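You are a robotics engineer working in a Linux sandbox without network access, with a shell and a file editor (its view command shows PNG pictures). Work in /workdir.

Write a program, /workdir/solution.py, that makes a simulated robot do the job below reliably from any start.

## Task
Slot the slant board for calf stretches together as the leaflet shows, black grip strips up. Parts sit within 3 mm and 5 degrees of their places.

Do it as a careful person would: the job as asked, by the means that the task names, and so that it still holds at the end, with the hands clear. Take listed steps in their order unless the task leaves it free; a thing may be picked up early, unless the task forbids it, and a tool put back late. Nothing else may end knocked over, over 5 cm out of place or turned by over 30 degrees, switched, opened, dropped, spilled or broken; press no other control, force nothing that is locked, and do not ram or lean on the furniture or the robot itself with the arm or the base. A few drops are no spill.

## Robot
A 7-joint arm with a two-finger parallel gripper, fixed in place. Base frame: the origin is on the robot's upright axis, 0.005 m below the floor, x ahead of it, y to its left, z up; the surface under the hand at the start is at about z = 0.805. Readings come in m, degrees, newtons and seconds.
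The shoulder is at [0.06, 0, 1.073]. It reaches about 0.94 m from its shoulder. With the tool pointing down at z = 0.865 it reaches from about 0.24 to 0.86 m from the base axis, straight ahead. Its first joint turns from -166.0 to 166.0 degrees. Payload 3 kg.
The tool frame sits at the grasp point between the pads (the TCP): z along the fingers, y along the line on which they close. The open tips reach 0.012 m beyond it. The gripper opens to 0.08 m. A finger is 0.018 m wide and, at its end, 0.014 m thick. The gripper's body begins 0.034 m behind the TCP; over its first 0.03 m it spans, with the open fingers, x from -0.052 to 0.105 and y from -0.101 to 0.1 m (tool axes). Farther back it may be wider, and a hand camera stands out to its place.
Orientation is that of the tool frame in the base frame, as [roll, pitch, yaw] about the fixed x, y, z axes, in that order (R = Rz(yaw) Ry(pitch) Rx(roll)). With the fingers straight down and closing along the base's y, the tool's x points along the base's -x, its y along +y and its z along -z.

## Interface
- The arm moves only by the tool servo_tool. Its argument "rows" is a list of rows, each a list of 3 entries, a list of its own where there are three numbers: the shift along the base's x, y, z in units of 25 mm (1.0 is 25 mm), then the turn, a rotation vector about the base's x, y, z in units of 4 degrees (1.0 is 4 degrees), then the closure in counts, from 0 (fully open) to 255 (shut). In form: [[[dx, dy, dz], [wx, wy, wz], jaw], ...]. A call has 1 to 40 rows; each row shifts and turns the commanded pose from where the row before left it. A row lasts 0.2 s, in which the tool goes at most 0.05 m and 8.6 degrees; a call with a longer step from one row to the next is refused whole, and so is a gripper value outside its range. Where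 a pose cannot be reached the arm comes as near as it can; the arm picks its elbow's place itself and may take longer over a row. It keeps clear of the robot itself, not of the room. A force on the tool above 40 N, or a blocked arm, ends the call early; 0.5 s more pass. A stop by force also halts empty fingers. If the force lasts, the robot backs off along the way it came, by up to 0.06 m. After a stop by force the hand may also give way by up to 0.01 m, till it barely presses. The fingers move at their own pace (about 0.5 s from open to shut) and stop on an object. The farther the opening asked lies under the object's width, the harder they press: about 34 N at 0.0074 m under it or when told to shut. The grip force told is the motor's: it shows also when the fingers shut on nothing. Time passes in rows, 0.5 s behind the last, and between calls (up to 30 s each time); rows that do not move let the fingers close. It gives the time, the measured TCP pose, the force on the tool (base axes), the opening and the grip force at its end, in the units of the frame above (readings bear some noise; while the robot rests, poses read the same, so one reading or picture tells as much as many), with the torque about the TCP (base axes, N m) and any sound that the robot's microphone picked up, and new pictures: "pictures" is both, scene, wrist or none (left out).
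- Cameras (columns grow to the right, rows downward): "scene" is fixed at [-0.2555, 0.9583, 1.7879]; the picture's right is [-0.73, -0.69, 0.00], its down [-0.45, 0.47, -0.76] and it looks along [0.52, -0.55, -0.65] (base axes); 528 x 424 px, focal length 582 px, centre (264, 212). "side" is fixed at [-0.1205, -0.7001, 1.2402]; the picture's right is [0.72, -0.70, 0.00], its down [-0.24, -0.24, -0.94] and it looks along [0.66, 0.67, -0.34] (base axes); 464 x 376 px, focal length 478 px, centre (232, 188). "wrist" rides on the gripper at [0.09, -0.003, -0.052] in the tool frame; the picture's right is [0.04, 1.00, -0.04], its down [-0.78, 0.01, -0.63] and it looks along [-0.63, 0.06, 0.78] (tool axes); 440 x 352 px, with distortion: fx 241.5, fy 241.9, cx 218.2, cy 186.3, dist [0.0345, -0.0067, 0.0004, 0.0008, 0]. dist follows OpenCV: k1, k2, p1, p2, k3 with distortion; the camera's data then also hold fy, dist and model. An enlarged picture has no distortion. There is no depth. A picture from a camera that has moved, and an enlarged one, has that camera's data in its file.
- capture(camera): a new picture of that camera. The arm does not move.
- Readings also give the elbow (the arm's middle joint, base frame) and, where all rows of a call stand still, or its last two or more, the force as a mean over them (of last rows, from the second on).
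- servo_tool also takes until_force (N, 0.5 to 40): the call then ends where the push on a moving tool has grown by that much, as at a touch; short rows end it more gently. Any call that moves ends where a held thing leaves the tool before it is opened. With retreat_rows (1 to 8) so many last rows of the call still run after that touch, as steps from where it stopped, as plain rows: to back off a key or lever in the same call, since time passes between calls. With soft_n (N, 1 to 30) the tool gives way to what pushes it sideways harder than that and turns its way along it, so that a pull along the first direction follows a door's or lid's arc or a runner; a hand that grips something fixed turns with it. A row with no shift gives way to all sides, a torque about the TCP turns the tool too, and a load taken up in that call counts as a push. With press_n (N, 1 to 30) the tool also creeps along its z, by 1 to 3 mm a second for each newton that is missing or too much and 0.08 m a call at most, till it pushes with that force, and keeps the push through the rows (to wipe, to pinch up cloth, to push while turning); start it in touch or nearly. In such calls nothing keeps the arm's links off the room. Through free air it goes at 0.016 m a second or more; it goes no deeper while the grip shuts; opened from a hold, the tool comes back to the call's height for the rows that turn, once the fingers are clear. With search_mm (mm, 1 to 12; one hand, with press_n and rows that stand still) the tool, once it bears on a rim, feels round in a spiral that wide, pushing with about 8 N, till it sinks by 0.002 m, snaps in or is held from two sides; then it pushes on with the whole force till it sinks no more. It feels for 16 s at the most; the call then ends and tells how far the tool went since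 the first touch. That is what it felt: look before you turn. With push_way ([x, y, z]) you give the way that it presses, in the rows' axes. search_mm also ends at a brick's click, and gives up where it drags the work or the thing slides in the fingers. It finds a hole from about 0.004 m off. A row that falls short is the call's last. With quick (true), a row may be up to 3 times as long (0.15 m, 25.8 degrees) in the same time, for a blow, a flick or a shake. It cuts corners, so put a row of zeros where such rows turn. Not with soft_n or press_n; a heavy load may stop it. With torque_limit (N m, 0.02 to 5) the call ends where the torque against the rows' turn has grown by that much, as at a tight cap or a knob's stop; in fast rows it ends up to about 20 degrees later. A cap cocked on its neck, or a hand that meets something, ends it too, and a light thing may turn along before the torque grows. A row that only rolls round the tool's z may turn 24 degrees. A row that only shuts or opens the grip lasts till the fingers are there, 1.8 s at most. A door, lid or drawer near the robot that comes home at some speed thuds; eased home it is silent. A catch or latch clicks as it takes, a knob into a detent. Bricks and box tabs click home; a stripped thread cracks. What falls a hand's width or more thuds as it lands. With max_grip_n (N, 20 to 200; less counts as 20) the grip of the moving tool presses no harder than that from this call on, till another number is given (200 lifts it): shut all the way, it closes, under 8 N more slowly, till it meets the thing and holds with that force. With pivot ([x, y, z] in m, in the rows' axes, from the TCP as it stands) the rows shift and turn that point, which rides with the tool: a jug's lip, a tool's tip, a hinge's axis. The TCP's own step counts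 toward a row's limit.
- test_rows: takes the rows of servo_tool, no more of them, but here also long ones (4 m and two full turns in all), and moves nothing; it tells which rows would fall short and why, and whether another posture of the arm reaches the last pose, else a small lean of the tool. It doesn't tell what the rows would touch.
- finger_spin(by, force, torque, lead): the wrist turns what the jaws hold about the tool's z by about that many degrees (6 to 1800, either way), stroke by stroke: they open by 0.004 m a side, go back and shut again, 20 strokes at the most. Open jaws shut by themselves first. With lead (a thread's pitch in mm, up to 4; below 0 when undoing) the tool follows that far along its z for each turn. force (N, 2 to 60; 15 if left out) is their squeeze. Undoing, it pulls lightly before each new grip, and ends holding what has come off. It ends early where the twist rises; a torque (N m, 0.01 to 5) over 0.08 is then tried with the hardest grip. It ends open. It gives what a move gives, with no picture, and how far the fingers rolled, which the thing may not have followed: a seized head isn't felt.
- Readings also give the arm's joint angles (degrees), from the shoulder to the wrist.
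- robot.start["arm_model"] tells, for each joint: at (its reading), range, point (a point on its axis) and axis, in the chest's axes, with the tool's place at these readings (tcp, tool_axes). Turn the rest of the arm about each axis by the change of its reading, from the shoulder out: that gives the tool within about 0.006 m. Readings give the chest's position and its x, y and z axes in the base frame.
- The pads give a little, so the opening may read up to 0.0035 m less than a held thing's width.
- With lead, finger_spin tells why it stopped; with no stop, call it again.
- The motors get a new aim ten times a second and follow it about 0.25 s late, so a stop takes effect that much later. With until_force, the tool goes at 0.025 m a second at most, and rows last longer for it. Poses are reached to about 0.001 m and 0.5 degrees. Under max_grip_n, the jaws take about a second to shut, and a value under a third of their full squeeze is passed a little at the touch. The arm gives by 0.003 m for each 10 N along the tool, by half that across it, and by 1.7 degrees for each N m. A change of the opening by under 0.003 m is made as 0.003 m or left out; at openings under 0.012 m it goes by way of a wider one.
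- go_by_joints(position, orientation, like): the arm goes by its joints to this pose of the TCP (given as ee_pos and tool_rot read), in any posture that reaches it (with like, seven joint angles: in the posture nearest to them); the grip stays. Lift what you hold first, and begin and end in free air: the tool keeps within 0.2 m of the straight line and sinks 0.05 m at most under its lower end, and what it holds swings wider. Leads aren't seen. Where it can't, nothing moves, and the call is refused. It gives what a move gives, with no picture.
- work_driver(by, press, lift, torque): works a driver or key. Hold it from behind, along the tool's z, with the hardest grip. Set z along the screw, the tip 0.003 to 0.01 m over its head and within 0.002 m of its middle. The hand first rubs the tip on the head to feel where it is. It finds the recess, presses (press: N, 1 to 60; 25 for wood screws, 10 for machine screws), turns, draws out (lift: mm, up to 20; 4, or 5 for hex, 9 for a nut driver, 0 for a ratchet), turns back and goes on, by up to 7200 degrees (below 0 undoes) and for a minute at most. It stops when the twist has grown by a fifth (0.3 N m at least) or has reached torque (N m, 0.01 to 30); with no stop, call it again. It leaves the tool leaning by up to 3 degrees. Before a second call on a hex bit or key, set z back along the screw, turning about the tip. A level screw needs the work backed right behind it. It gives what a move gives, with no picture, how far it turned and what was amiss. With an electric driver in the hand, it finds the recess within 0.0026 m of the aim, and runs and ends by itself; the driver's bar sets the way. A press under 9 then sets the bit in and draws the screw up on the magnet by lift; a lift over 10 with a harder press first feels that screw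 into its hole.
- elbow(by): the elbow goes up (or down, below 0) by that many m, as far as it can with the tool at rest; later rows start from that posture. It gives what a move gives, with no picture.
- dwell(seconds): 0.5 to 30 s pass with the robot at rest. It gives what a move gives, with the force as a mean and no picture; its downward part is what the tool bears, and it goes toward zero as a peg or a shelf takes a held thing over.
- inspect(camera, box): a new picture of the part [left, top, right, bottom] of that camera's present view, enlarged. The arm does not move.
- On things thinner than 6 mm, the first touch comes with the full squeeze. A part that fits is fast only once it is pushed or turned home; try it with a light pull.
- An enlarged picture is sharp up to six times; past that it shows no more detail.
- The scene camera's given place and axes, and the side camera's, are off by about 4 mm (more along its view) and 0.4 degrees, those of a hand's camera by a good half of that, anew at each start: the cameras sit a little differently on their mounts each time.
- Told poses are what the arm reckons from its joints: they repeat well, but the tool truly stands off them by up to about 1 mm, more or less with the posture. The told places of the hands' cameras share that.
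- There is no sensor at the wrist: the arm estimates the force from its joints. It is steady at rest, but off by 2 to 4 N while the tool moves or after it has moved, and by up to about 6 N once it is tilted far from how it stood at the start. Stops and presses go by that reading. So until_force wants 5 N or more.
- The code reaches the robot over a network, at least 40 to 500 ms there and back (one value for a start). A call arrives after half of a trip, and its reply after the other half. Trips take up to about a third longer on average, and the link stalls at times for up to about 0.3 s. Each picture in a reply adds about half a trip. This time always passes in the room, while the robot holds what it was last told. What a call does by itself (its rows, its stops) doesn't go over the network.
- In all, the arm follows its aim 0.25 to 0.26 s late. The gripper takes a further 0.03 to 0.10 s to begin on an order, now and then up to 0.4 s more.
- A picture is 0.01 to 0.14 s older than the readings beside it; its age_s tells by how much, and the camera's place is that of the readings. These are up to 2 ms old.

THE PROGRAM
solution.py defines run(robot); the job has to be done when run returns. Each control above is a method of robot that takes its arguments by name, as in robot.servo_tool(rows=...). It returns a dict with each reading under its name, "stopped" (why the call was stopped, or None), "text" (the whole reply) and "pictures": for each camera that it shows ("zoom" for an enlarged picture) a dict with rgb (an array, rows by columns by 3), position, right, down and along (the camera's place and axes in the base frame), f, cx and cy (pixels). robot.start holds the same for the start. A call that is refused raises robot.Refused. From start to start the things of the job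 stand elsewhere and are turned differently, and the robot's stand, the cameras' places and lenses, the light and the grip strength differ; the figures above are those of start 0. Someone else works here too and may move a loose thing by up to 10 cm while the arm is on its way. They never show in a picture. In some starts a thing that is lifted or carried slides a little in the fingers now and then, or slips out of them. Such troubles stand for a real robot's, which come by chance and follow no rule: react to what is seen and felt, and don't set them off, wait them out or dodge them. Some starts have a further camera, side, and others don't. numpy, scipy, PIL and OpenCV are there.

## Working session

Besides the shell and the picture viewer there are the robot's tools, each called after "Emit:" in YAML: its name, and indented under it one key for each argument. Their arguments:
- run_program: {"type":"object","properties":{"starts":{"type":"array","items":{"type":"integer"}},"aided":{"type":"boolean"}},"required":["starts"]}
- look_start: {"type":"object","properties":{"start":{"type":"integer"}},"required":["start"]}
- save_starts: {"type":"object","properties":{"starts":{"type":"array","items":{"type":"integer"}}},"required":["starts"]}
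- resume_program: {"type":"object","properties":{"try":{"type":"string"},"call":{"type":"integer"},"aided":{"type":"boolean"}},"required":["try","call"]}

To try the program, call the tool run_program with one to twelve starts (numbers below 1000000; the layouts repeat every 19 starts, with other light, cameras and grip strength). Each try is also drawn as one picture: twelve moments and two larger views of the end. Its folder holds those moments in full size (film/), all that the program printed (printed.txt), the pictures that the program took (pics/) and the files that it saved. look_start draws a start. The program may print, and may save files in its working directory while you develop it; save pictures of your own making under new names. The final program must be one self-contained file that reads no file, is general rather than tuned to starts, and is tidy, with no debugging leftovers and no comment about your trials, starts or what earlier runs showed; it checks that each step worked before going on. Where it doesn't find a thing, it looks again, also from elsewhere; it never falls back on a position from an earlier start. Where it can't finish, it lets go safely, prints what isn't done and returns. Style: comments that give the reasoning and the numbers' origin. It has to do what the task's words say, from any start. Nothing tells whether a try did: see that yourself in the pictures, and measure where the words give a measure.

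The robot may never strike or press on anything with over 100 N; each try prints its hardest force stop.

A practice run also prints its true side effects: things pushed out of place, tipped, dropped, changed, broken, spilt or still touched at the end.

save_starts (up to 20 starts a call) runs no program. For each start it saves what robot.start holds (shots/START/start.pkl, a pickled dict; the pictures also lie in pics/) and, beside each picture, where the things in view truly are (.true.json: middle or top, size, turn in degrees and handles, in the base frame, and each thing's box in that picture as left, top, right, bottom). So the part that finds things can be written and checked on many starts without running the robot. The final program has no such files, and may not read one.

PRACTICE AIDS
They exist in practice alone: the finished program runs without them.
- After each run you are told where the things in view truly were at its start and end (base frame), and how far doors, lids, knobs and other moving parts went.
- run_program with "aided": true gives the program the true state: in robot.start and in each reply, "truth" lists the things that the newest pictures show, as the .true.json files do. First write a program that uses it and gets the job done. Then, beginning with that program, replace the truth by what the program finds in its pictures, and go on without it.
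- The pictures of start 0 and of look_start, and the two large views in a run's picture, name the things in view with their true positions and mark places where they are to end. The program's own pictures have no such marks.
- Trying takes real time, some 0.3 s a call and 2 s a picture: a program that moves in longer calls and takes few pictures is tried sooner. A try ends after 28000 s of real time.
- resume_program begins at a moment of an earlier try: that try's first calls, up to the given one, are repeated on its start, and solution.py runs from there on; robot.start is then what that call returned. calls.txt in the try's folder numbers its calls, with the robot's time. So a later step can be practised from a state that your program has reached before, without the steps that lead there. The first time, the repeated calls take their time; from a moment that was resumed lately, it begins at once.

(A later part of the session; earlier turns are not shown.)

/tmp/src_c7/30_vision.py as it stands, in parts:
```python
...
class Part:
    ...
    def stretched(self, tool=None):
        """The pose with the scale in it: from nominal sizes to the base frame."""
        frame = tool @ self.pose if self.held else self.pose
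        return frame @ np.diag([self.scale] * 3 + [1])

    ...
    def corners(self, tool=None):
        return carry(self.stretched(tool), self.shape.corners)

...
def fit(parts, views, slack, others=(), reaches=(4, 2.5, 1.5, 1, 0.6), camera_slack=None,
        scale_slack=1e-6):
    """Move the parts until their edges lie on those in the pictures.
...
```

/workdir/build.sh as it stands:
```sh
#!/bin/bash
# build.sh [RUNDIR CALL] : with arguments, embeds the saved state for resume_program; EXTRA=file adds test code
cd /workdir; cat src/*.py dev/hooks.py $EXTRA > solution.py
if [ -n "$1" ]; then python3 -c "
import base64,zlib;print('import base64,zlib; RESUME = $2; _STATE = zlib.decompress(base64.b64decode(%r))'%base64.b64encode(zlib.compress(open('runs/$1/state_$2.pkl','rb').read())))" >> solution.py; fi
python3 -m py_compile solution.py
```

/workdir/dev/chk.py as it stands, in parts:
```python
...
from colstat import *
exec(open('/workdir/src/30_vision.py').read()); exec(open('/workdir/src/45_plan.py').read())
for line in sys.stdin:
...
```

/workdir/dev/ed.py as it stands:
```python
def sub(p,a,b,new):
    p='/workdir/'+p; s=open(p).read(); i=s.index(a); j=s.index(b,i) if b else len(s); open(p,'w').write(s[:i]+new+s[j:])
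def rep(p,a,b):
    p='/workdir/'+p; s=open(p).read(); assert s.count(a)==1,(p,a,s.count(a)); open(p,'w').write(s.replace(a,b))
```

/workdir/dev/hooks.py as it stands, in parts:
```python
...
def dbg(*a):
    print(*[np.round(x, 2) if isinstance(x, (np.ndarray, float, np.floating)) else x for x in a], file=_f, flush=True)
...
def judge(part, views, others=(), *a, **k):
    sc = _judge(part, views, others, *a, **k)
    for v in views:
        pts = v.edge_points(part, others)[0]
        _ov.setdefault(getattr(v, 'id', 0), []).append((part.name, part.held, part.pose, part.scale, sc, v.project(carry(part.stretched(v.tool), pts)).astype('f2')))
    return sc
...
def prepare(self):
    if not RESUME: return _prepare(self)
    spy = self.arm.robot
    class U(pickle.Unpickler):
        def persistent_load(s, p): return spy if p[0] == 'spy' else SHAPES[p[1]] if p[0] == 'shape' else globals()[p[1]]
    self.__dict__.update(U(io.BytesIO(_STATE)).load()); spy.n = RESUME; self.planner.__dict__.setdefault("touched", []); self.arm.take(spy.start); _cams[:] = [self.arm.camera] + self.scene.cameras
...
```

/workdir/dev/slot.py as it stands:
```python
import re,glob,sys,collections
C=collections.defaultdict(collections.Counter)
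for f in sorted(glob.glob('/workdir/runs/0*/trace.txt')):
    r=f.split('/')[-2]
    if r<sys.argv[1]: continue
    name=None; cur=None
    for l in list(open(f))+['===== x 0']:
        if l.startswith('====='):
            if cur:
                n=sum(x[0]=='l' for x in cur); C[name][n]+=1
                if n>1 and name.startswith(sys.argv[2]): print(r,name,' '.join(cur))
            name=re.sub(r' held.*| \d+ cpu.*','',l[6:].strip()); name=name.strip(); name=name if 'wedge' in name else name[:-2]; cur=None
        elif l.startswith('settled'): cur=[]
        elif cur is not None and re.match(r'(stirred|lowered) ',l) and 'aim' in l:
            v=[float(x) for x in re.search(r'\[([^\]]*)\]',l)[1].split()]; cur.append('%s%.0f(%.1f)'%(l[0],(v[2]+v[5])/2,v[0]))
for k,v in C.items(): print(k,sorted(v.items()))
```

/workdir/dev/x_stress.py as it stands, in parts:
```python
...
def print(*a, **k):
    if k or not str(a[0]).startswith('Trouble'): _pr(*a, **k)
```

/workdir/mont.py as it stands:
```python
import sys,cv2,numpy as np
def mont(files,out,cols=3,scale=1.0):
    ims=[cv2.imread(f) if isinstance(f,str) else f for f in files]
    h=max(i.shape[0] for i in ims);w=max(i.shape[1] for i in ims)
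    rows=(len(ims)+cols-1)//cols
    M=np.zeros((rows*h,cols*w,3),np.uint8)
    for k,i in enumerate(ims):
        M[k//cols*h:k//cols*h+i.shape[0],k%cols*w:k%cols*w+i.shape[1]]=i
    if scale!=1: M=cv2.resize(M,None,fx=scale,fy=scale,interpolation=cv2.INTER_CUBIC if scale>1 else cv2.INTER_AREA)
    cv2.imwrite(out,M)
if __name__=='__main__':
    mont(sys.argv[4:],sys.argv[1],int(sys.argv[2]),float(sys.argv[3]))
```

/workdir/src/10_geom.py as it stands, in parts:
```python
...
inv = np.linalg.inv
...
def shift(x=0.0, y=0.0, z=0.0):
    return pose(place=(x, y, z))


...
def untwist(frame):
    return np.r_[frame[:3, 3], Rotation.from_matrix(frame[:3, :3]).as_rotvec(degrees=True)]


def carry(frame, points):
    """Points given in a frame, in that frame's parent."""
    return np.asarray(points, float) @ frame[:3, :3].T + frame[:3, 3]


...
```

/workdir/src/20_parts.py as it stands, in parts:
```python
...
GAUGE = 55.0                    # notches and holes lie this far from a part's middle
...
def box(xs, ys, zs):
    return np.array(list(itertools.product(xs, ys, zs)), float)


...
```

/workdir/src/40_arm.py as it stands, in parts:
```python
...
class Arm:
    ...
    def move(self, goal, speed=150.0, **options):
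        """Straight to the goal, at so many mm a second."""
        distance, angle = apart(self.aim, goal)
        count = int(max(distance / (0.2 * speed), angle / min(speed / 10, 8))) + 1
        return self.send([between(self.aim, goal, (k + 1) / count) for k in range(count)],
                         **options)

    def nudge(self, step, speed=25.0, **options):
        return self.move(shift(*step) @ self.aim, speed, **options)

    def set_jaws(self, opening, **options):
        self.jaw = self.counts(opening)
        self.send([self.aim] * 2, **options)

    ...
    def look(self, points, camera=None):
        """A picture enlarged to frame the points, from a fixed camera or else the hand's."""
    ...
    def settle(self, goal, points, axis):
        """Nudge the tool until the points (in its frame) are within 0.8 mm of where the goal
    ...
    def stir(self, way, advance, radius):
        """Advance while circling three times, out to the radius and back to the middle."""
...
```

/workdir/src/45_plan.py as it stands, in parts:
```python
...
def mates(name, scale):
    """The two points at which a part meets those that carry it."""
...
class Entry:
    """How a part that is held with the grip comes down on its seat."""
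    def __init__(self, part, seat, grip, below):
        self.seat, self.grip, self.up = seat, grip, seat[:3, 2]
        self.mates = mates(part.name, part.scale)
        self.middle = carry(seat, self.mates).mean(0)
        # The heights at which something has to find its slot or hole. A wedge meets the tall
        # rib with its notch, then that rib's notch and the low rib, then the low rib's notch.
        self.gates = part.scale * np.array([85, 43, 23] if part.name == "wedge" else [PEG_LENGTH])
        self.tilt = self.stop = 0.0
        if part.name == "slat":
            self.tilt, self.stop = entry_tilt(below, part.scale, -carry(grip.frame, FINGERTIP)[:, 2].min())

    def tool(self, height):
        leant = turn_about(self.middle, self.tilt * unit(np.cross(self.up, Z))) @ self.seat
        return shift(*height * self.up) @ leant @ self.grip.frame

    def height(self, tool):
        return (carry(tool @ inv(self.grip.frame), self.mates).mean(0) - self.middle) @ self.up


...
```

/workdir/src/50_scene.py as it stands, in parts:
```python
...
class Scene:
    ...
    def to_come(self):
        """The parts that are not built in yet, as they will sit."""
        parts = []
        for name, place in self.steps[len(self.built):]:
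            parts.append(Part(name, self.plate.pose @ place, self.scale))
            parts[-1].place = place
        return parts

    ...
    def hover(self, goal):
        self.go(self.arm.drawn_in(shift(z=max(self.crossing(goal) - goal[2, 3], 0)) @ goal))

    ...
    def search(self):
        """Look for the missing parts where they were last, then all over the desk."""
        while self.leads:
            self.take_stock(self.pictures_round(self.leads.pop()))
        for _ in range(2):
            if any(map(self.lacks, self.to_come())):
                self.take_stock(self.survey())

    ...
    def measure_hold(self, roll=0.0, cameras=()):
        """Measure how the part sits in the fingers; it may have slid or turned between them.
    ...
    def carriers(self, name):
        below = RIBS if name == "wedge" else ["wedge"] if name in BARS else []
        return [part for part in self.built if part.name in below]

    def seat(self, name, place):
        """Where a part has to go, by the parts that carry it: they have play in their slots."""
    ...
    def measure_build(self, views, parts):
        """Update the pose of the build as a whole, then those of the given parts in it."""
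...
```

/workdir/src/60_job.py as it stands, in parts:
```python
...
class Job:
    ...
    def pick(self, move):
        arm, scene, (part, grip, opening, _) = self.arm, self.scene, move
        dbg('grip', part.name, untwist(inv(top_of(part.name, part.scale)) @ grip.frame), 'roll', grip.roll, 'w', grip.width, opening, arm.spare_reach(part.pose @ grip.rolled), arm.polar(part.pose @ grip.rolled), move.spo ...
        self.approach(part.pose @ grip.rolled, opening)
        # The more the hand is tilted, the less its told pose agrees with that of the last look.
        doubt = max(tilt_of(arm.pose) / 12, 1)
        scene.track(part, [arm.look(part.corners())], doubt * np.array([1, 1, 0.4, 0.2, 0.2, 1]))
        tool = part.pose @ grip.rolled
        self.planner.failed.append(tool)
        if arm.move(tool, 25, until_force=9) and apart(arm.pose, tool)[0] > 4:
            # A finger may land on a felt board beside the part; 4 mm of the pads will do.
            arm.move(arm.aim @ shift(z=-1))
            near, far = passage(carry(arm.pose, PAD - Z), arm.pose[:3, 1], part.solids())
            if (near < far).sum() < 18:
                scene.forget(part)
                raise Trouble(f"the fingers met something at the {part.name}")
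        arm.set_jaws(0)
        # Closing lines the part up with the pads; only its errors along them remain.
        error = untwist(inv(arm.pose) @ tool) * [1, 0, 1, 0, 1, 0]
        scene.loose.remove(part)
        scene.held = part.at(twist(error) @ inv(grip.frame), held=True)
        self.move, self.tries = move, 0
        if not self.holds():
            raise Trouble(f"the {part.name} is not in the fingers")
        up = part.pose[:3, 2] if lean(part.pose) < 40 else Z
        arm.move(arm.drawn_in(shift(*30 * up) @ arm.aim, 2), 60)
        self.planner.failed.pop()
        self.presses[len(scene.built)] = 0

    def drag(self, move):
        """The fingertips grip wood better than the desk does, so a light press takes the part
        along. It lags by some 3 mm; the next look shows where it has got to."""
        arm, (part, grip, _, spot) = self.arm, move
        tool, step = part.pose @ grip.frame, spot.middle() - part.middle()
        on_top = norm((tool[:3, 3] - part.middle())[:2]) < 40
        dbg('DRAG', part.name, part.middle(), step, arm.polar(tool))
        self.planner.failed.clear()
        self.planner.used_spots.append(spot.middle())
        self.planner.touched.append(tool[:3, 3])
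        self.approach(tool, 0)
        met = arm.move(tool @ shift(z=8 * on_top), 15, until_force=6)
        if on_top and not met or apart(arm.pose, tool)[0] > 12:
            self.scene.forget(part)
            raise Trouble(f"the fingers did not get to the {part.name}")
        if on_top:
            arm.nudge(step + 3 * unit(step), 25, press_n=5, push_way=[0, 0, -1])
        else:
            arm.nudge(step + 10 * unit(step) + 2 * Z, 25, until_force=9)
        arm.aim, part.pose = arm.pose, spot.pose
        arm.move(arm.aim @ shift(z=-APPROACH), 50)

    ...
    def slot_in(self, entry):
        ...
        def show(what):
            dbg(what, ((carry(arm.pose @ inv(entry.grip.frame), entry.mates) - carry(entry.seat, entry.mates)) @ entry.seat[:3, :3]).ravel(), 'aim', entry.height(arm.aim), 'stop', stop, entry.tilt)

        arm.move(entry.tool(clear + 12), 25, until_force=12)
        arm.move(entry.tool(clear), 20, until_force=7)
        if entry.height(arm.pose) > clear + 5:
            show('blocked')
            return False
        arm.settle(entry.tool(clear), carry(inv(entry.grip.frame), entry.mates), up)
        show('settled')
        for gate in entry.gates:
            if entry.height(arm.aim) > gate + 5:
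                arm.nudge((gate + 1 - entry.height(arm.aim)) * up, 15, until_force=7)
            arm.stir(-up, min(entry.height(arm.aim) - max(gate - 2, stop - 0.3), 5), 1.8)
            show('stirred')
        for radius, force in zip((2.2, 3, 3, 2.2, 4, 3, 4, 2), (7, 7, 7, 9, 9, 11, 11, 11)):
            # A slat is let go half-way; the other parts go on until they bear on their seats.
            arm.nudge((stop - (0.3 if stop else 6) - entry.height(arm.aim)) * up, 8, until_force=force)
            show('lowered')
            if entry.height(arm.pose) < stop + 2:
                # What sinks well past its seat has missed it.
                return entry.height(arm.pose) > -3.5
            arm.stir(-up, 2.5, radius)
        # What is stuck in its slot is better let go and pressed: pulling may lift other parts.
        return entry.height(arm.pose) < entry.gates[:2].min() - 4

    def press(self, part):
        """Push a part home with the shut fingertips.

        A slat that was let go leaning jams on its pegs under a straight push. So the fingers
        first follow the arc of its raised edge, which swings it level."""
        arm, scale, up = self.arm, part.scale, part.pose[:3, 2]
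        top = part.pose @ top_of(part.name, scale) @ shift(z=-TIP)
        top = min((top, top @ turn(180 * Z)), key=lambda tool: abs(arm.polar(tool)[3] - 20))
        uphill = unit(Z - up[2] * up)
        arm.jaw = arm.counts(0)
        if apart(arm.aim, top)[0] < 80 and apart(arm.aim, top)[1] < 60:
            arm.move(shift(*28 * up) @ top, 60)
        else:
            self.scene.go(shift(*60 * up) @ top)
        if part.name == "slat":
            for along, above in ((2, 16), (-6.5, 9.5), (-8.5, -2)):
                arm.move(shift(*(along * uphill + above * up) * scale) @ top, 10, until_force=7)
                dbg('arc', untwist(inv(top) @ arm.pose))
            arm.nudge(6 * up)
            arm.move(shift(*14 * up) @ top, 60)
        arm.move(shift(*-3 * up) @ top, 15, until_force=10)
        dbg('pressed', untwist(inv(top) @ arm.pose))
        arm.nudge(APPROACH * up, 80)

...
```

```bash
cd /workdir && cat > dev/x_gate.py <<'EOF'

def peek(self, entry, what):
    arm, scene = self.arm, self.scene
    joint = carry(entry.seat, entry.mates[1]) + 30 * Z
    views = [arm.look(joint + box([-50, 50], [-50, 50], [-50, 50]), c) for c in (None, *scene.cameras)]
    rib = scene.built[0]
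    for vs in [views] + [[v] for v in views]:
        r, w = rib.at(rib.pose), scene.held.at(scene.held.pose, held=True)
        others = [o for o in scene.others(rib) if o is not scene.held]
        fit([r, w], vs, [[1, 1, 0.5, 1.5, 0.3, 1], [1.5, 1, 1.5, 0.3, 1, 0.3]], others, (3, 2, 1, 0.6))
        P = inv(scene.plate.pose); side = np.sign((P @ entry.seat)[1, 3])
        rp = [carry(P @ r.stretched(), [s * GAUGE, 0, z]) for s in (-1, 1) for z in (42.5, 85)]; rp = [p for p in rp if p[1] * side > 0]
        wp = carry(P @ w.stretched(arm.pose), [[85, 0, 0], [85, 0, 43]])
        dbg('PEEK', what, [v.id for v in vs], 'scores', judge(r, vs, others + [w]), judge(w, vs, others + [r]), 'rib', *rp, 'wedge', *wp, 'diff', (wp - rp)[:, :2].ravel())
def trial(self, dx, dy):
    arm, scene = self.arm, self.scene
    entry, views = self.entry(), []
    for side in (-1, 1):
        arm.move(shift(*40 * side * entry.seat[:3, 1]) @ shift(z=entry.gates[0] + 20) @ entry.seat @ entry.grip.frame, 100)
        views.append(arm.look(scene.plate.corners()))
    scene.measure_build(views, scene.carriers('wedge'))
    entry = self.entry(); arm.move(entry.tool(entry.gates[0] + 40)); arm.move(entry.tool(entry.gates[0] + 22), 60)
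    scene.measure_hold(self.move.grip.roll, scene.cameras)
    entry = self.entry(); entry = Entry(scene.to_come()[0], entry.seat @ shift(dx, dy), entry.grip, 'x'); up = entry.up
    dbg('seat', untwist(inv(scene.plate.pose) @ entry.seat), scene.scale, 'grip', untwist(entry.grip.frame))
    clear = entry.gates[0] + 1.5; g = 42.5 * scene.scale; low = 46 * scene.scale
    arm.move(entry.tool(clear + 12), 25); arm.move(entry.tool(clear), 20)
    arm.settle(entry.tool(clear), carry(inv(entry.grip.frame), entry.mates), up)
    def at(w):
        p = ((carry(arm.pose @ inv(entry.grip.frame), entry.mates) - carry(entry.seat, entry.mates)) @ entry.seat[:3, :3])
        dbg('AT', w, p.ravel(), 'lag', (arm.pose - arm.aim)[:3, 3] @ entry.seat[:3, :3], 'F', arm.force @ entry.seat[:3, :3]); peek(self, entry, w)
    at('clear'); arm.stir(-up, 3.5, 1.8); at('stirred')
    arm.nudge((65 - entry.height(arm.aim)) * up, 15); at('65')
    arm.nudge((low + 2 - entry.height(arm.aim)) * up, 15); at('48')
    arm.nudge((g - 3 - entry.height(arm.aim)) * up, 8); at('40')
def work(self):
    self.prepare(); scene = self.scene
    scene.hover(self.entry().tool(0)); scene.measure_hold()
    try: trial(self, 0, 0)
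    except Trouble as e: dbg('TROUBLE', e)
    return True
Job.work = work; Job.leave = lambda self: None; Scene.find_build = lambda *a: None
EOF
EXTRA=dev/x_gate.py ./build.sh 035_start126 161
```

```text
(no output)
```

Emit:
resume_program:
  try: "035_start126"
  call: 161
  aided: true

```text
start 126: the program ran to its end; ended at 317 s after 32 calls; force stops 0; side effects: sb side is still touched; picture: runs/038_start126/film.png
truly, at the start (base frame, m): base plate middle [0.317, 0.48, 0.81], turned -53.0 degrees; low cross rib middle [0.463, 0.318, 0.841], turned 131.0 degrees; tall cross rib middle [0.508, 0.266, 0.861], turned 131.0 degrees; wedge side middle [0.429, 0.608, 0.878], turned 137.0 degrees; wedge side middle [0.479, 0.662, 0.878], turned 137.0 degrees; heel bar middle [0.561, 0.198, 0.826], turned 146.0 degrees; tread slat middle [0.046, 0.766, 0.816], turned 129.0 degrees; tread slat middle [0.074, 0.705, 0.816], turned 134.0 degrees; tread slat middle [0.118, 0.658, 0.816], turned 128.0 degrees; tread slat middle [0.173, 0.612, 0.816], turned 125.0 degrees; tread slat middle [0.674, 0.178, 0.816], turned 59.0 degrees; rib board middle [0.532, 0.238, 0.811], turned -49.0 degrees; add key middle [0.694, 0.328, 0.858], slid to -0.0 (shut 0.0, open 0.002); start key middle [0.721, 0.298, 0.858], slid to -0.0 (shut 0.0, open 0.002); hold timer middle [0.717, 0.294, 0.828], turned -48.0 degrees; clear key middle [0.748, 0.269, 0.858], slid to -0.0 (shut 0.0, open 0.002)
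truly, at the end (base frame, m): base plate middle [0.317, 0.48, 0.81], turned -53.0 degrees; low cross rib middle [0.286, 0.522, 0.839], turned 127.0 degrees; tall cross rib middle [0.37, 0.408, 0.859], turned 127.0 degrees; wedge side middle [0.271, 0.445, 0.891], turned -53.0 degrees; wedge side middle [0.364, 0.514, 0.934], turned -53.0 degrees; heel bar middle [0.561, 0.198, 0.826], turned 146.0 degrees; tread slat middle [0.046, 0.766, 0.816], turned 129.0 degrees; tread slat middle [0.074, 0.705, 0.816], turned 134.0 degrees; tread slat middle [0.118, 0.658, 0.816], turned 128.0 degrees; tread slat middle [0.173, 0.612, 0.816], turned 125.0 degrees; tread slat middle [0.674, 0.178, 0.816], turned 59.0 degrees; wedge board middle [0.454, 0.635, 0.812], turned -43.0 degrees; middle bench drawer middle [0.395, 0.536, 0.668], slid to 0.0 (shut 0.0, open 0.36); rib board middle [0.532, 0.238, 0.811], turned -49.0 degrees; slant board leaflet middle [0.62, 0.741, 0.932], turned -49.0 degrees; tread board middle [0.111, 0.692, 0.804], turned -53.0 degrees
truly, parts that move: add key slides from 0 (shut) to 2 (open) mm: -0 at the start, -0 to -0 on the way, -0 at the end; start key slides from 0 (shut) to 2 (open) mm: -0 at the start, -0 to -0 on the way, -0 at the end; clear key slides from 0 (shut) to 2 (open) mm: -0 at the start, -0 to -0 on the way, -0 at the end; middle bench drawer slides from 0 (shut) to 360 (open) mm: 0 at the start, 0 to 0 on the way, 0 at the end
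The slant board is put together.
```

```bash
cd /workdir && grep -v '^   #' runs/038_start126/trace.txt | sed -E 's/ +/ /g' | cut -c1-260; cat dev/show.py | head -30
```

```text
hold 0.94 [0.94] [ 0.03 -0.02 0.02 0. 0.03 -0.01] [163]
build 0.78 [-0.14 -0.04 0.53 -0. 0. 0.04] [165, 167]
 tall rib 0.77 [ 1.02 -0.3 0.01 0.14 0.15 -0.15]
 low rib 0.88 [ 0.02 0.16 -0.13 -0.22 -0.05 -0.75]
hold 0.91 [0.96, 0.83, 0.9] [-0.13 -0.3 -0.88 -0.11 -0.23 -0.03] [170, 171, 172]
seat [ 0.38 57.44 -0.01 -0. -0. -0.46] 1.05 grip [ 26.1 0.18 82.73 -177.22 -0.03 -30.88]
AT clear [-0.57 0.11 91.39 -0.58 0.26 91.43] lag [-0.59 -0.02 0.48] F [ 1.44 -0.08 -3.7 ]
PEEK clear [175, 176, 177] scores 0.91 0.86 rib [89.04 56.93 45.32] [88.98 56.89 90.04] wedge [88.93 56.94 92.23] [ 88.98 56.81 137.47] diff [-0.12 0.01 -0.01 -0.07]
PEEK clear [175] scores 0.8 0.94 rib [88.99 56.93 44.84] [88.88 56.83 89.56] wedge [89.25 57.15 91.52] [ 89.21 56.94 136.77] diff [0.26 0.23 0.34 0.11]
PEEK clear [176] scores 0.94 0.74 rib [89.35 56.8 44.95] [89.2 56.71 89.66] wedge [89.4 57.26 91.3 ] [ 89.54 57.02 136.54] diff [0.05 0.45 0.33 0.31]
PEEK clear [177] scores 0.93 0.88 rib [89.2 57.64 45.13] [89.2 57.63 89.85] wedge [89.08 57.14 92.41] [ 89.02 56.94 137.66] diff [-0.12 -0.5 -0.18 -0.69]
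AT stirred [ 0.15 -0.05 87.71 0.07 -0.28 88.25] lag [-0.07 -0.16 0.58] F [ 3.5 0. -3.9]
PEEK stirred [179, 180, 181] scores 0.93 0.89 rib [88.77 56.76 45.45] [88.58 56.68 90.17] wedge [89.75 56.29 89.15] [ 89.61 56.31 134.39] diff [ 0.99 -0.47 1.03 -0.36]
PEEK stirred [179] scores 0.86 0.94 rib [88.7 56.74 44.86] [88.41 56.62 89.58] wedge [90.05 56.32 88.35] [ 89.86 56.32 133.6 ] diff [ 1.36 -0.42 1.45 -0.3 ]
PEEK stirred [180] scores 0.93 0.74 rib [89.16 56.8 44.93] [88.88 56.71 89.65] wedge [90.32 56.52 88.31] [ 90.26 56.5 133.56] diff [ 1.16 -0.28 1.37 -0.2 ]
PEEK stirred [181] scores 0.93 0.91 rib [89.06 57.65 45.11] [88.94 57.65 89.83] wedge [89.92 56.46 89.29] [ 89.67 56.48 134.53] diff [ 0.86 -1.19 0.73 -1.17]
AT 65 [-0.51 -0.13 66.48 -0.63 -0.27 67.26] lag [-0.84 -0.35 1.91] F [ 1.92 -0.44 0.4 ]
PEEK 65 [183, 184, 185] scores 0.92 0.84 rib [88.73 56.81 45.63] [88.59 56.73 90.35] wedge [90.09 56.44 68.16] [ 89.58 56.42 113.4 ] diff [ 1.36 -0.36 0.99 -0.3 ]
PEEK 65 [183] scores 0.9 0.95 rib [88.86 56.99 44.81] [88.59 56.89 89.53] wedge [89.42 56.7 67.84] [ 89.01 56.58 113.08] diff [ 0.56 -0.29 0.41 -0.3 ]
PEEK 65 [184] scores 0.9 0.67 rib [89.38 56.77 44.92] [89.24 56.68 89.64] wedge [90.3 56.49 67.78] [ 89.87 56.34 113.02] diff [ 0.91 -0.28 0.63 -0.34]
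PEEK 65 [185] scores 0.92 0.89 rib [89.23 57.66 45.08] [89.25 57.68 89.79] wedge [89.95 56.36 68.38] [ 89.38 56.24 113.62] diff [ 0.72 -1.3 0.13 -1.44]
AT 48 [-0.11 -0.23 52.24 -0.27 -0.37 53.28] lag [-0.54 -0.45 2.41] F [ 2.96 -0.22 0.6 ]
PEEK 48 [187, 188, 189] scores 0.95 0.83 rib [89.07 57.11 45.35] [89.04 57.04 90.07] wedge [90.86 56.43 54.48] [90.07 56.38 99.72] diff [ 1.79 -0.68 1.04 -0.66]
PEEK 48 [187] scores 0.89 0.94 rib [89.06 56.83 44.83] [88.9 56.72 89.54] wedge [89.85 56.6 53.9 ] [89.32 56.48 99.14] diff [ 0.79 -0.23 0.42 -0.24]
PEEK 48 [188] scores 0.89 0.69 rib [89.37 56.8 44.94] [89.29 56.7 89.65] wedge [90.96 56.4 54.21] [90.3 56.26 99.45] diff [ 1.58 -0.41 1. -0.44]
PEEK 48 [189] scores 0.91 0.85 rib [89.35 57.61 45.03] [89.45 57.63 89.75] wedge [90.59 56.16 54.87] [ 89.72 56.02 100.1 ] diff [ 1.24 -1.45 0.27 -1.61]
AT 40 [-0.76 0.05 44.45 -0.81 -0.19 44.74] lag [-0.88 -0.07 2.9 ] F [ 1.88 -1.16 1.3 ]
PEEK 40 [191, 192, 193] scores 0.95 0.84 rib [88.7 56.96 45.49] [88.51 56.89 90.21] wedge [90.53 56.5 46.24] [89.72 56.62 91.48] diff [ 1.83 -0.46 1.21 -0.27]
PEEK 40 [191] scores 0.88 0.94 rib [88.73 56.81 44.89] [88.44 56.71 89.61] wedge [89.05 56.73 45.71] [88.64 56.77 90.95] diff [ 0.32 -0.08 0.2 0.06]
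PEEK 40 [192] scores 0.89 0.62 rib [89.26 56.79 44.91] [89.06 56.71 89.62] wedge [90.35 56.46 45.92] [89.76 56.44 91.15] diff [ 1.09 -0.33 0.7 -0.27]
PEEK 40 [193] scores 0.91 0.87 rib [89.25 57.57 44.97] [89.25 57.61 89.69] wedge [90.05 56.14 46.69] [89.18 56.12 91.93] diff [ 0.8 -1.43 -0.08 -1.49]
real 58.38 cpu 2.17
import sys,pickle,cv2,numpy as np,glob
sys.path.insert(0,'/workdir')
from mont import mont
d=glob.glob(f'/workdir/runs/{sys.argv[1]}')[0]; L=pickle.load(open(d+'/log.pkl','rb')); cols=int(sys.argv[2]); k=float(sys.argv[3]); ims=[]; F=sorted(glob.glob(d+'/pics/*_zoom.png'),key=lambda f:int(f.split('/')[-1].split('_')[0]))
for a in sys.argv[4:]:
    n=abs(int(a)); im=cv2.imread(F[[v[0] for v in L['views']].index(n)]); im=(255*(im/255.)**.8).astype('u1'); im=cv2.resize(im,None,fx=k,fy=k,interpolation=cv2.INTER_CUBIC if k>1 else cv2.INTER_AREA)
    for name,held,P,s,sc,px in L['ov'].get(int(a),[]):
        for p in px.astype('f4'): cv2.circle(im,tuple(np.round(((p+.5)*k-.5)*8).astype(int)),5,(0,255,0) if sc>.5 else (0,0,255),-1,cv2.LINE_AA,3)
    cv2.putText(im,str(n),(3,14),0,.5,(0,255,255)); ims.append(im)
mont(ims,'/workdir/pics/a.png',cols)
```

```bash
cd /workdir && python3 dev/show.py 038_start126 3 1.2 -191 -192 -193 191 192 193
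```

```text
(no output)
```

View /workdir/pics/a.png

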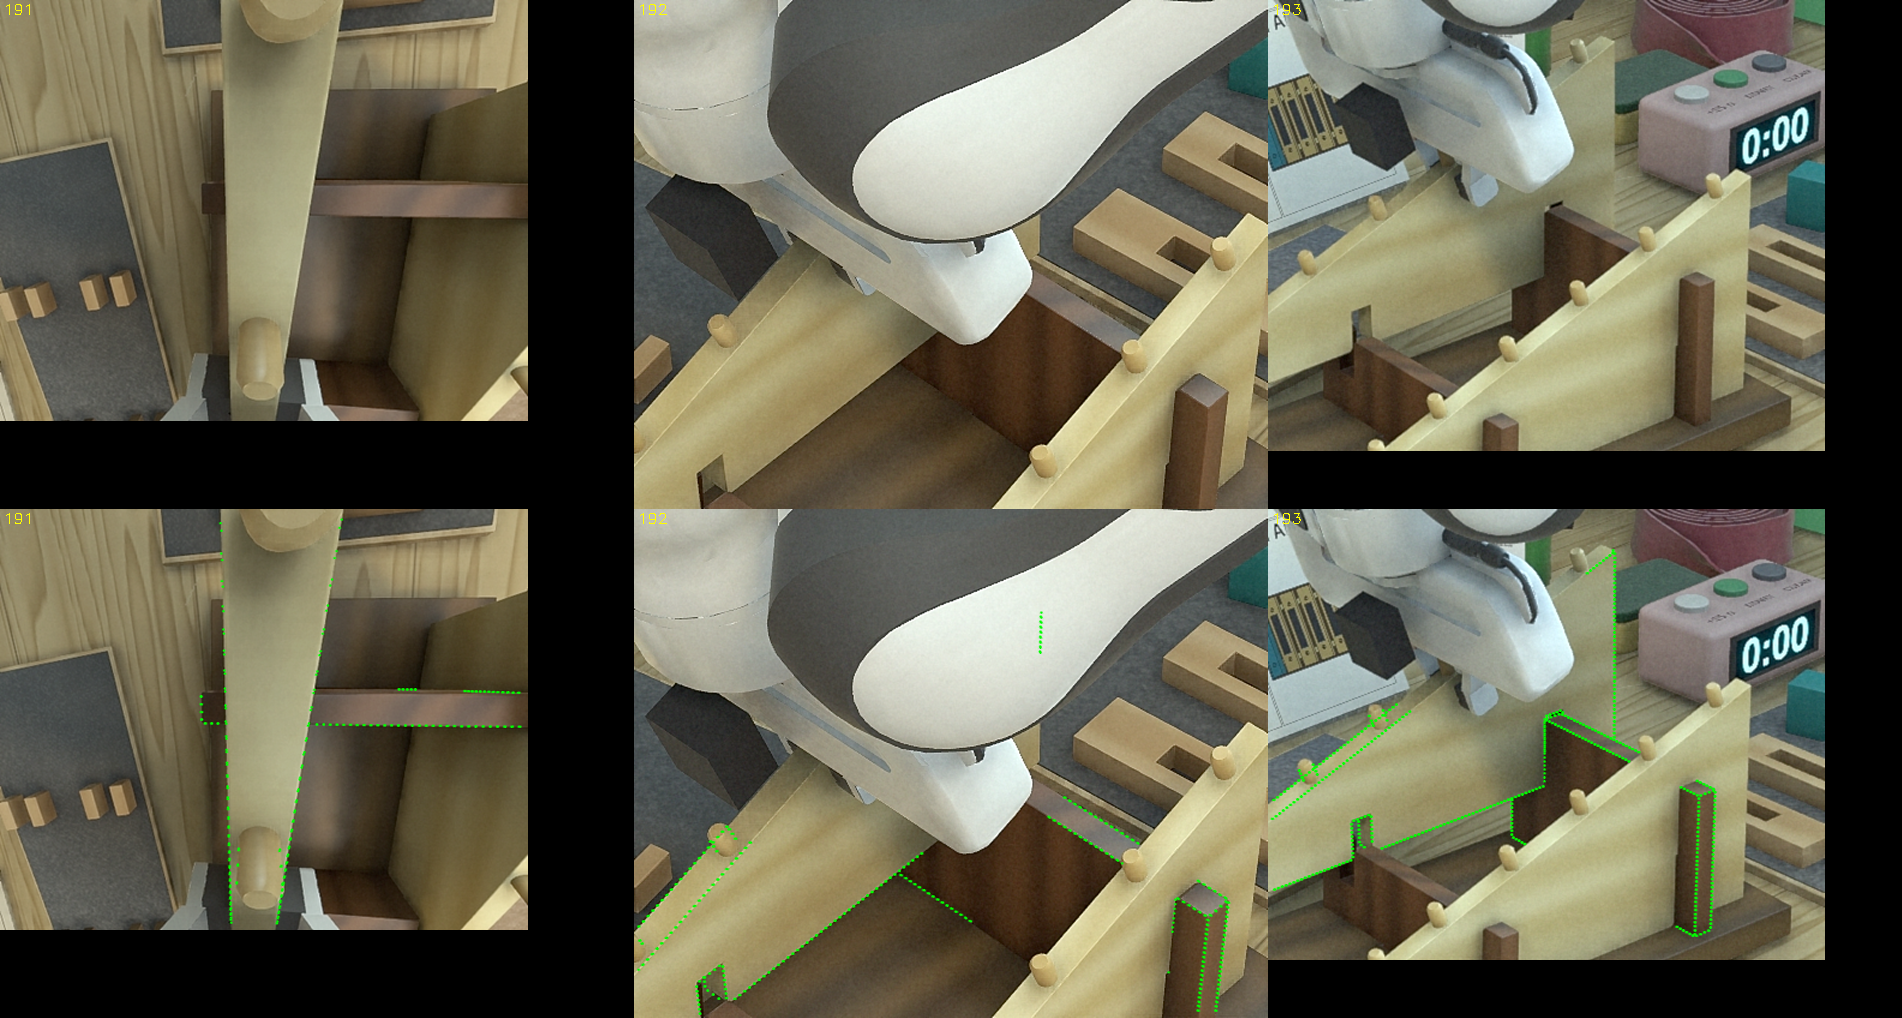

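```bash
cd /workdir && cat > dev/slot2.py <<'EOF'
import re,glob,sys
import numpy as np
def vec(s): return np.array([float(x) for x in s.replace(',',' ').split()])
for f in sorted(glob.glob('/workdir/runs/0*/trace.txt')):
    r=f.split('/')[-2]
    if r<sys.argv[1]: continue
    name=None; cur=None; last=None
    for l in list(open(f))+['===== x 0']:
        if l.startswith('====='):
            if cur and name.startswith(sys.argv[2]): print(r[:3],r[9:],name[-1],' | '.join(cur[:7]))
            name=re.sub(r' held.*| \d+ cpu.*','',l[6:].strip()).strip(); cur=None
        elif l.startswith('   #') and ' F [' in l: last=l
        elif re.match(r'(settled|stirred|lowered) ',l) and 'aim' in l:
            if l[1]=='e': cur=[]; F0=vec(re.search(r' F \[([^\]]*)\]',last)[1])
            v=vec(re.search(r'\[([^\]]*)\]',l)[1]); aim=float(re.search(r'aim (\S+)',l)[1]); F=vec(re.search(r' F \[([^\]]*)\]',last)[1])
            if l[1]!='e' and cur is not None: cur.append('%s%.0f %.1f %.0fN'%(l[0],(v[2]+v[5])/2,(v[2]+v[5])/2-aim,(F-F0)[2]))
EOF
python3 dev/slot2.py 028 wedge
```

```text
028 112 2 s76 -0.2 1N | s39 0.9 4N | s19 -0.2 1N | l1 -0.0 1N
028 112 3 s76 -0.2 0N | s37 -0.7 0N | s18 -0.9 0N | l1 -0.0 2N
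028 113 2 s82 0.8 -1N | s42 1.9 2N | s41 3.7 12N | l21 -0.0 1N | l1 -0.0 4N
028 113 3 s83 0.9 1N | s42 2.0 3N | s40 3.9 9N | l40 0.0 3N | l39 0.0 2N | l9 0.0 -2N | l1 0.0 4N
028 114 2 s88 0.5 -3N | s44 1.0 -2N | s40 0.8 4N | l32 -0.0 -1N | l30 0.0 0N | l7 0.0 -2N | l3 0.0 -2N
028 114 3 s88 0.4 -2N | s45 1.5 -1N | s36 -0.3 -2N | l22 -0.0 -2N | l11 -0.0 -1N | l3 -0.0 -1N | l1 0.0 1N
028 115 2 s89 0.4 -1N | s44 0.2 -2N | s23 0.6 -1N | l1 0.0 -1N
028 115 3 s89 0.6 1N | s45 1.5 0N | s39 -0.6 -0N | l1 -0.0 -1N
028 116 2 s89 0.5 -1N | s69 1.0 2N | s41 3.9 11N | l41 0.0 1N | l40 0.0 -1N | l39 0.0 -1N | l38 0.0 -1N
028 116 2 s89 0.2 -2N | s46 0.3 -0N | s37 4.6 12N | l37 0.0 2N | l37 0.0 1N | l37 0.0 1N | l37 0.0 1N
028 116 2 s88 -0.3 0N | s43 -0.7 1N | s22 -0.3 4N | l4 0.0 3N | l2 0.0 0N
028 116 3 s88 -0.3 -1N | s43 -0.6 0N | s37 -0.1 0N | l4 0.0 0N | l1 0.0 -1N
035 120 2 s81 1.0 -0N | s40 0.9 0N | s22 1.6 1N | l19 0.0 2N | l-1 -0.0 4N
035 120 3 s81 1.1 -0N | s41 1.6 1N | s35 -0.2 1N | l21 0.0 1N | l2 -0.0 -0N
035 121 2 s77 0.1 -1N | s38 0.2 -0N | s20 0.1 -1N | l1 0.0 -0N
035 121 3 s77 -0.2 1N | s38 0.4 2N | s19 -0.2 2N | l1 0.0 -1N
035 122 2 s81 -0.1 -1N | s40 0.2 -1N | s21 -0.7 -1N | l18 0.0 -2N | l3 -0.0 1N | l1 0.0 -1N
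035 122 3 s81 0.3 2N | s41 0.9 2N | s22 1.1 3N | l2 0.0 1N
035 123 2 s81 0.6 -2N | s40 0.2 0N | s21 0.7 -1N | l1 0.0 -1N
035 123 3 s81 0.2 1N | s41 1.5 2N | s34 0.3 2N | l1 0.0 2N
035 124 2 s82 0.9 0N | s41 1.6 1N | s38 3.9 11N | l38 0.0 2N | l38 0.0 3N | l37 -0.0 2N | l8 0.0 -1N
035 124 3 s81 0.4 -0N | s40 0.4 -0N | s33 -1.1 0N | l0 0.0 2N
035 125 2 s83 1.0 -0N | s41 0.1 -2N | s34 -0.4 -0N | l2 0.0 -2N
035 125 3 s82 -0.2 -2N | s40 -0.2 0N | s34 -0.8 -1N | l1 -0.0 3N
035 126 2 s88 0.4 -1N | s43 0.1 -2N | s22 -0.1 -0N | l2 0.0 3N
035 126 3 s88 0.9 1N | s45 2.1 3N | s43 3.5 7N | l43 0.0 2N | l42 0.0 1N | l42 -0.0 1N | l39 -0.0 2N
035 127 2 s88 0.5 -2N | s44 0.1 -0N | s37 -0.5 0N | l1 -0.0 2N
035 127 3 s88 0.6 -1N | s44 0.2 2N | s23 0.4 1N | l0 -0.0 1N
035 128 2 s86 0.1 0N | s44 1.0 0N | s36 -1.2 -1N | l23 0.0 -0N | l2 0.0 -2N
035 128 3 s87 0.7 0N | s44 1.3 2N | s42 4.0 8N | l1 -0.0 0N
035 129 2 s77 0.1 -1N | s38 -0.3 0N | s19 -0.0 -0N | l0 0.0 1N
035 129 3 s78 0.9 0N | s39 0.6 2N | s37 4.1 11N | l35 0.0 0N | l35 0.0 2N | l33 0.0 1N | l32 -0.0 0N
```

```bash
cd /workdir && python3 dev/slot.py 015 zzz; cat dev/ed.py dev/x_one.py; grep -n "def entry" -A22 src/55_planner.py; python3 dev/slot2.py 028 heel | tail -22;  python3 dev/slot2.py 028 slat | awk -F'|' 'NF>2'
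```

```text
tall rib [(1, 51), (2, 9), (8, 3)]
low rib [(1, 46), (2, 8), (3, 1), (5, 1)]
wedge 2 [(1, 20), (2, 20), (3, 6), (4, 2), (5, 3), (6, 2), (7, 1), (8, 8)]
wedge 3 [(1, 32), (2, 13), (3, 2), (4, 3), (8, 3)]
heel bar [(1, 51)]
slat [(1, 224), (2, 1)]
def sub(p,a,b,new):
    p='/workdir/'+p; s=open(p).read(); i=s.index(a); j=s.index(b,i) if b else len(s); open(p,'w').write(s[:i]+new+s[j:])
def rep(p,a,b):
    p='/workdir/'+p; s=open(p).read(); assert s.count(a)==1,(p,a,s.count(a)); open(p,'w').write(s.replace(a,b))

_s1 = Job.step
def _one(self):
    self.__dict__.setdefault('last', len(self.scene.built))
    _s1(self)
    if len(self.scene.built) > self.last: self.scene.steps = self.scene.steps[:len(self.scene.built)]
Job.step = _one
Job.review = lambda self: None
64:    def entry(self, grip):
65-        """How the part that is due gets to its seat with this grip, or None."""
66-        arm, scene = self.arm, self.scene
67-        due, build = scene.to_come()[0], [scene.plate] + scene.built
68-        entries = [Entry(due, seat, grip, build[-1].name)
69-                   for seat in twins(due.name, scene.seat(due.name, due.place))]
70-        for entry in sorted(entries, key=lambda entry: abs(arm.polar(entry.tool(0))[3] - 20)):
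71-            # 3 mm short of the end, where a fingertip is meant to be all but touching.
72-            tool = entry.tool(entry.stop + 3)
73-            if arm.reaches(tool) and self.hand_fits(tool, grip.width, build):
74-                return entry
75-        return None
76-
77-    def fitting_move(self, part, obstacles):
78-        """The best way to take the part so that it can go straight to its place, or None."""
79-        found, least = None, np.inf
80-        due = part.name == self.scene.to_come()[0].name
81-        grips = [grip for grip in fitting_grips(part.name, part.scale)
82-                 if self.tilt_fits(part.pose @ grip.frame, self.scene.table)]
83-        for cost, k in sorted((self.cost(part, grip), k) for k, grip in enumerate(grips)):
84-            opening = cost < least and self.opening_for(part, grips[k], obstacles)
85-            if opening and (not due or self.entry(grips[k])):
86-                cost += 5 / (opening - grips[k].width)
028 112 4 s10 0.6 -0N | l-1 0.0 2N
028 113 4 s10 -0.1 0N | l0 0.0 -0N
028 114 4 s10 -0.5 -0N | l0 -0.0 1N
028 115 4 s11 0.3 0N | l-1 0.0 2N
028 116 4 s10 -0.7 -0N | l-1 -0.0 2N
031 116 4 s11 -0.2 -1N | l0 0.0 2N
035 120 4 s10 0.8 -0N | l-1 -0.0 1N
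035 121 4 s9 0.2 -1N | l-0 0.0 -0N
035 122 4 s9 -0.9 -2N | l-0 0.0 -0N
035 123 4 s10 0.2 -1N | l-0 0.0 1N
035 124 4 s10 0.6 -0N | l-0 0.0 2N
035 125 4 s10 -0.2 -0N | l-0 0.0 1N
035 127 4 s10 -0.6 -0N | l-0 -0.0 1N
035 128 4 s11 0.1 -0N | l0 -0.0 1N
035 128 8 s11 0.3 3N | l9 2.9 8N | l4 -1.6 -1N
```

```bash
cd /workdir && python3 dev/slot.py 015 'tall' | head -14; python3 dev/slot.py 015 'low' | head -11
```

```text
016_start0 tall rib s10(-0.7) l10(-0.5) l0(0.3)
019_start0 tall rib s11(0.1) l3(0.2) l0(0.7)
020_start39 tall rib s13(0.8) l12(1.1) l12(-0.5) l11(-0.3) l11(-0.4) l10(-1.3) l9(-0.3) l9(-0.4) l9(-0.6)
020_start39 tall rib s14(-0.5) l14(-0.4) l13(0.1) l12(-0.4) l12(-0.6) l11(-1.3) l10(0.5) l10(-0.4) l10(0.1)
020_start39 tall rib s14(-0.7) l13(-0.6) l13(-0.2) l12(-0.9) l12(-2.0) l11(-1.3) l10(-0.8) l10(-0.7) l10(-0.8)
020_start39 tall rib s12(1.2) l12(0.8) l2(0.7)
022_start70 tall rib s11(-0.9) l3(-0.4) l1(-0.8)
024_start105 tall rib s9(-0.5) l8(-0.6) l-1(-0.4)
035_start120 tall rib s10(0.7) l9(0.6) l1(0.2)
035_start124 tall rib s9(-0.4) l9(0.0) l1(-0.1)
035_start127 tall rib s10(-1.2) l10(-1.1) l0(-0.8)
035_start129 tall rib s9(-0.4) l7(0.2) l0(0.5)
tall rib [(1, 51), (2, 9), (8, 3)]
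low rib [(1, 46), (2, 8), (3, 1), (5, 1)]
018_start26 low rib s10(0.4) l3(0.2) l0(-0.5)
019_start0 low rib s11(0.5) l10(0.3) l0(0.2)
019_start16 low rib s11(-0.8) l9(-0.9) l0(0.3)
019_start9 low rib s10(-0.9) l9(-1.0) l0(-0.2)
022_start70 low rib s12(-0.5) l9(-0.2) l-0(-0.7)
022_start73 low rib s10(-0.5) l9(-0.6) l0(0.1)
024_start103 low rib s10(-0.3) l9(-0.3) l3(0.0) l0(-0.3)
035_start120 low rib s9(-0.2) l7(-1.4) l4(-2.8) l3(-0.9) l2(-0.5) l1(0.4)
035_start121 low rib s10(0.7) l8(0.2) l0(0.4)
035_start125 low rib s10(-0.5) l9(-0.2) l0(0.3)
tall rib [(1, 51), (2, 9), (8, 3)]
```

```bash
cd /workdir/dev && cat > /tmp/e.py <<'EOF'
from ed import *
sub('src/60_job.py', '        for gate in entry.gates:\n', '    def press(self', '''        for gate in entry.gates:
            if entry.height(arm.aim) > gate + 5 and arm.nudge((gate + 1 - entry.height(arm.aim)) * up, 15, until_force=7):
                break
            arm.stir(-up, entry.height(arm.aim) - max(gate - 2, stop - 0.3), 1.8)
            show('stirred')
        for radius, force in zip((2, 2.6, 3.3, 2, 4, 2.6, 0), (6, 7, 7, 9, 9, 11, 11)):
            # A slat is let go half-way; the other parts go on until they bear on their seats.
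            arm.nudge((stop - (0.3 if stop else 6) - entry.height(arm.aim)) * up, 8, until_force=force)
            show('lowered')
            if entry.height(arm.pose) < stop + 2:
                # What sinks well past its seat has missed it.
                return entry.height(arm.pose) > -3.5
            if radius:
                entry = self.feel_for_slot(radius)
                show('stirred')
        # What is stuck in its slot is better let go and pressed: pulling may lift other parts.
        return entry.height(arm.pose) < entry.gates[:4].min() - 4

    def feel_for_slot(self, radius):
        """Under a load of more than some 4 N the held part turns in the fingers rather than
        slide. So ease off, set it straight again, and circle down by 0.6 mm a round."""
        arm = self.arm
        arm.nudge(3 * self.entry().up)
        self.scene.measure_hold(self.move.grip.roll, self.scene.cameras)
        entry = self.entry()
        arm.move(entry.tool(entry.height(arm.aim)), 10)
        for _ in range(3):
            arm.stir(-entry.up, min(entry.height(arm.aim) - entry.stop, 1.8), radius)
        return entry

''')
rep('src/45_plan.py','''        # rib with its notch, then that rib's notch and the low rib, then the low rib's notch.
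        self.gates = part.scale * np.array([85, 43, 23] if''','''        # rib, the low rib, the tall rib's notch (by 2 mm later if it rubs), and the low rib's.
        self.gates = part.scale * np.array([85, 46, 43.5, 41.5, 23] if''')
rep('src/60_job.py','''        arm.set_jaws(0)
        # Closing''','''        # At full speed, the pad that comes first would strike a part that can't give way.
        arm.set_jaws(max(grip.width + 1, 12.3))
        arm.set_jaws(0)
        # Closing''')
rep('src/60_job.py','25, press_n=5, push_way=[0, 0, -1])','25, press_n=5, push_way=[0, 0, -1], until_force=15)')
EOF
PYTHONPATH=. python3 /tmp/e.py; cd ..; EXTRA=dev/x_one.py ./build.sh 035_start126 161
```

```text
(no output)
```

Emit:
resume_program:
  try: "035_start126"
  call: 161
  aided: true

```text
start 126: the program ran to its end; ended at 456 s after 72 calls; force stops 0; side effects: none; picture: runs/039_start126/film.png
truly, at the start (base frame, m): base plate middle [0.317, 0.48, 0.81], turned -53.0 degrees; low cross rib middle [0.463, 0.318, 0.841], turned 131.0 degrees; tall cross rib middle [0.508, 0.266, 0.861], turned 131.0 degrees; wedge side middle [0.429, 0.608, 0.878], turned 137.0 degrees; wedge side middle [0.479, 0.662, 0.878], turned 137.0 degrees; heel bar middle [0.561, 0.198, 0.826], turned 146.0 degrees; tread slat middle [0.046, 0.766, 0.816], turned 129.0 degrees; tread slat middle [0.074, 0.705, 0.816], turned 134.0 degrees; tread slat middle [0.118, 0.658, 0.816], turned 128.0 degrees; tread slat middle [0.173, 0.612, 0.816], turned 125.0 degrees; tread slat middle [0.674, 0.178, 0.816], turned 59.0 degrees; rib board middle [0.532, 0.238, 0.811], turned -49.0 degrees; add key middle [0.694, 0.328, 0.858], slid to -0.0 (shut 0.0,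 open 0.002); start key middle [0.721, 0.298, 0.858], slid to -0.0 (shut 0.0, open 0.002); hold timer middle [0.717, 0.294, 0.828], turned -48.0 degrees; clear key middle [0.748, 0.269, 0.858], slid to -0.0 (shut 0.0, open 0.002)
truly, at the end (base frame, m): base plate middle [0.318, 0.479, 0.81], turned -53.0 degrees; low cross rib middle [0.286, 0.521, 0.839], turned 126.0 degrees; tall cross rib middle [0.371, 0.407, 0.859], turned 127.0 degrees; wedge side middle [0.271, 0.445, 0.891], turned -53.0 degrees; wedge side middle [0.364, 0.513, 0.891], turned -53.0 degrees; heel bar middle [0.561, 0.198, 0.826], turned 146.0 degrees; tread slat middle [0.046, 0.766, 0.816], turned 129.0 degrees; tread slat middle [0.074, 0.705, 0.816], turned 134.0 degrees; tread slat middle [0.118, 0.658, 0.816], turned 128.0 degrees; tread slat middle [0.173, 0.612, 0.816], turned 125.0 degrees; tread slat middle [0.674, 0.178, 0.816], turned 59.0 degrees; wedge board middle [0.454, 0.635, 0.812], turned -43.0 degrees; tread board middle [0.111, 0.692, 0.804], turned -53.0 degrees; rib board middle [0.532, 0.238, 0.811], turned -49.0 degrees; middle bench drawer middle [0.395, 0.536, 0.668], slid to 0.0 (shut 0.0, open 0.36); slant board leaflet middle [0.62, 0.741, 0.932], turned -49.0 degrees
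truly, parts that move: add key slides from 0 (shut) to 2 (open) mm: -0 at the start, -0 to -0 on the way, -0 at the end; start key slides from 0 (shut) to 2 (open) mm: -0 at the start, -0 to -0 on the way, -0 at the end; clear key slides from 0 (shut) to 2 (open) mm: -0 at the start, -0 to -0 on the way, -0 at the end; middle bench drawer slides from 0 (shut) to 360 (open) mm: 0 at the start, 0 to 0 on the way, 0 at the end
The slant board is put together.
```

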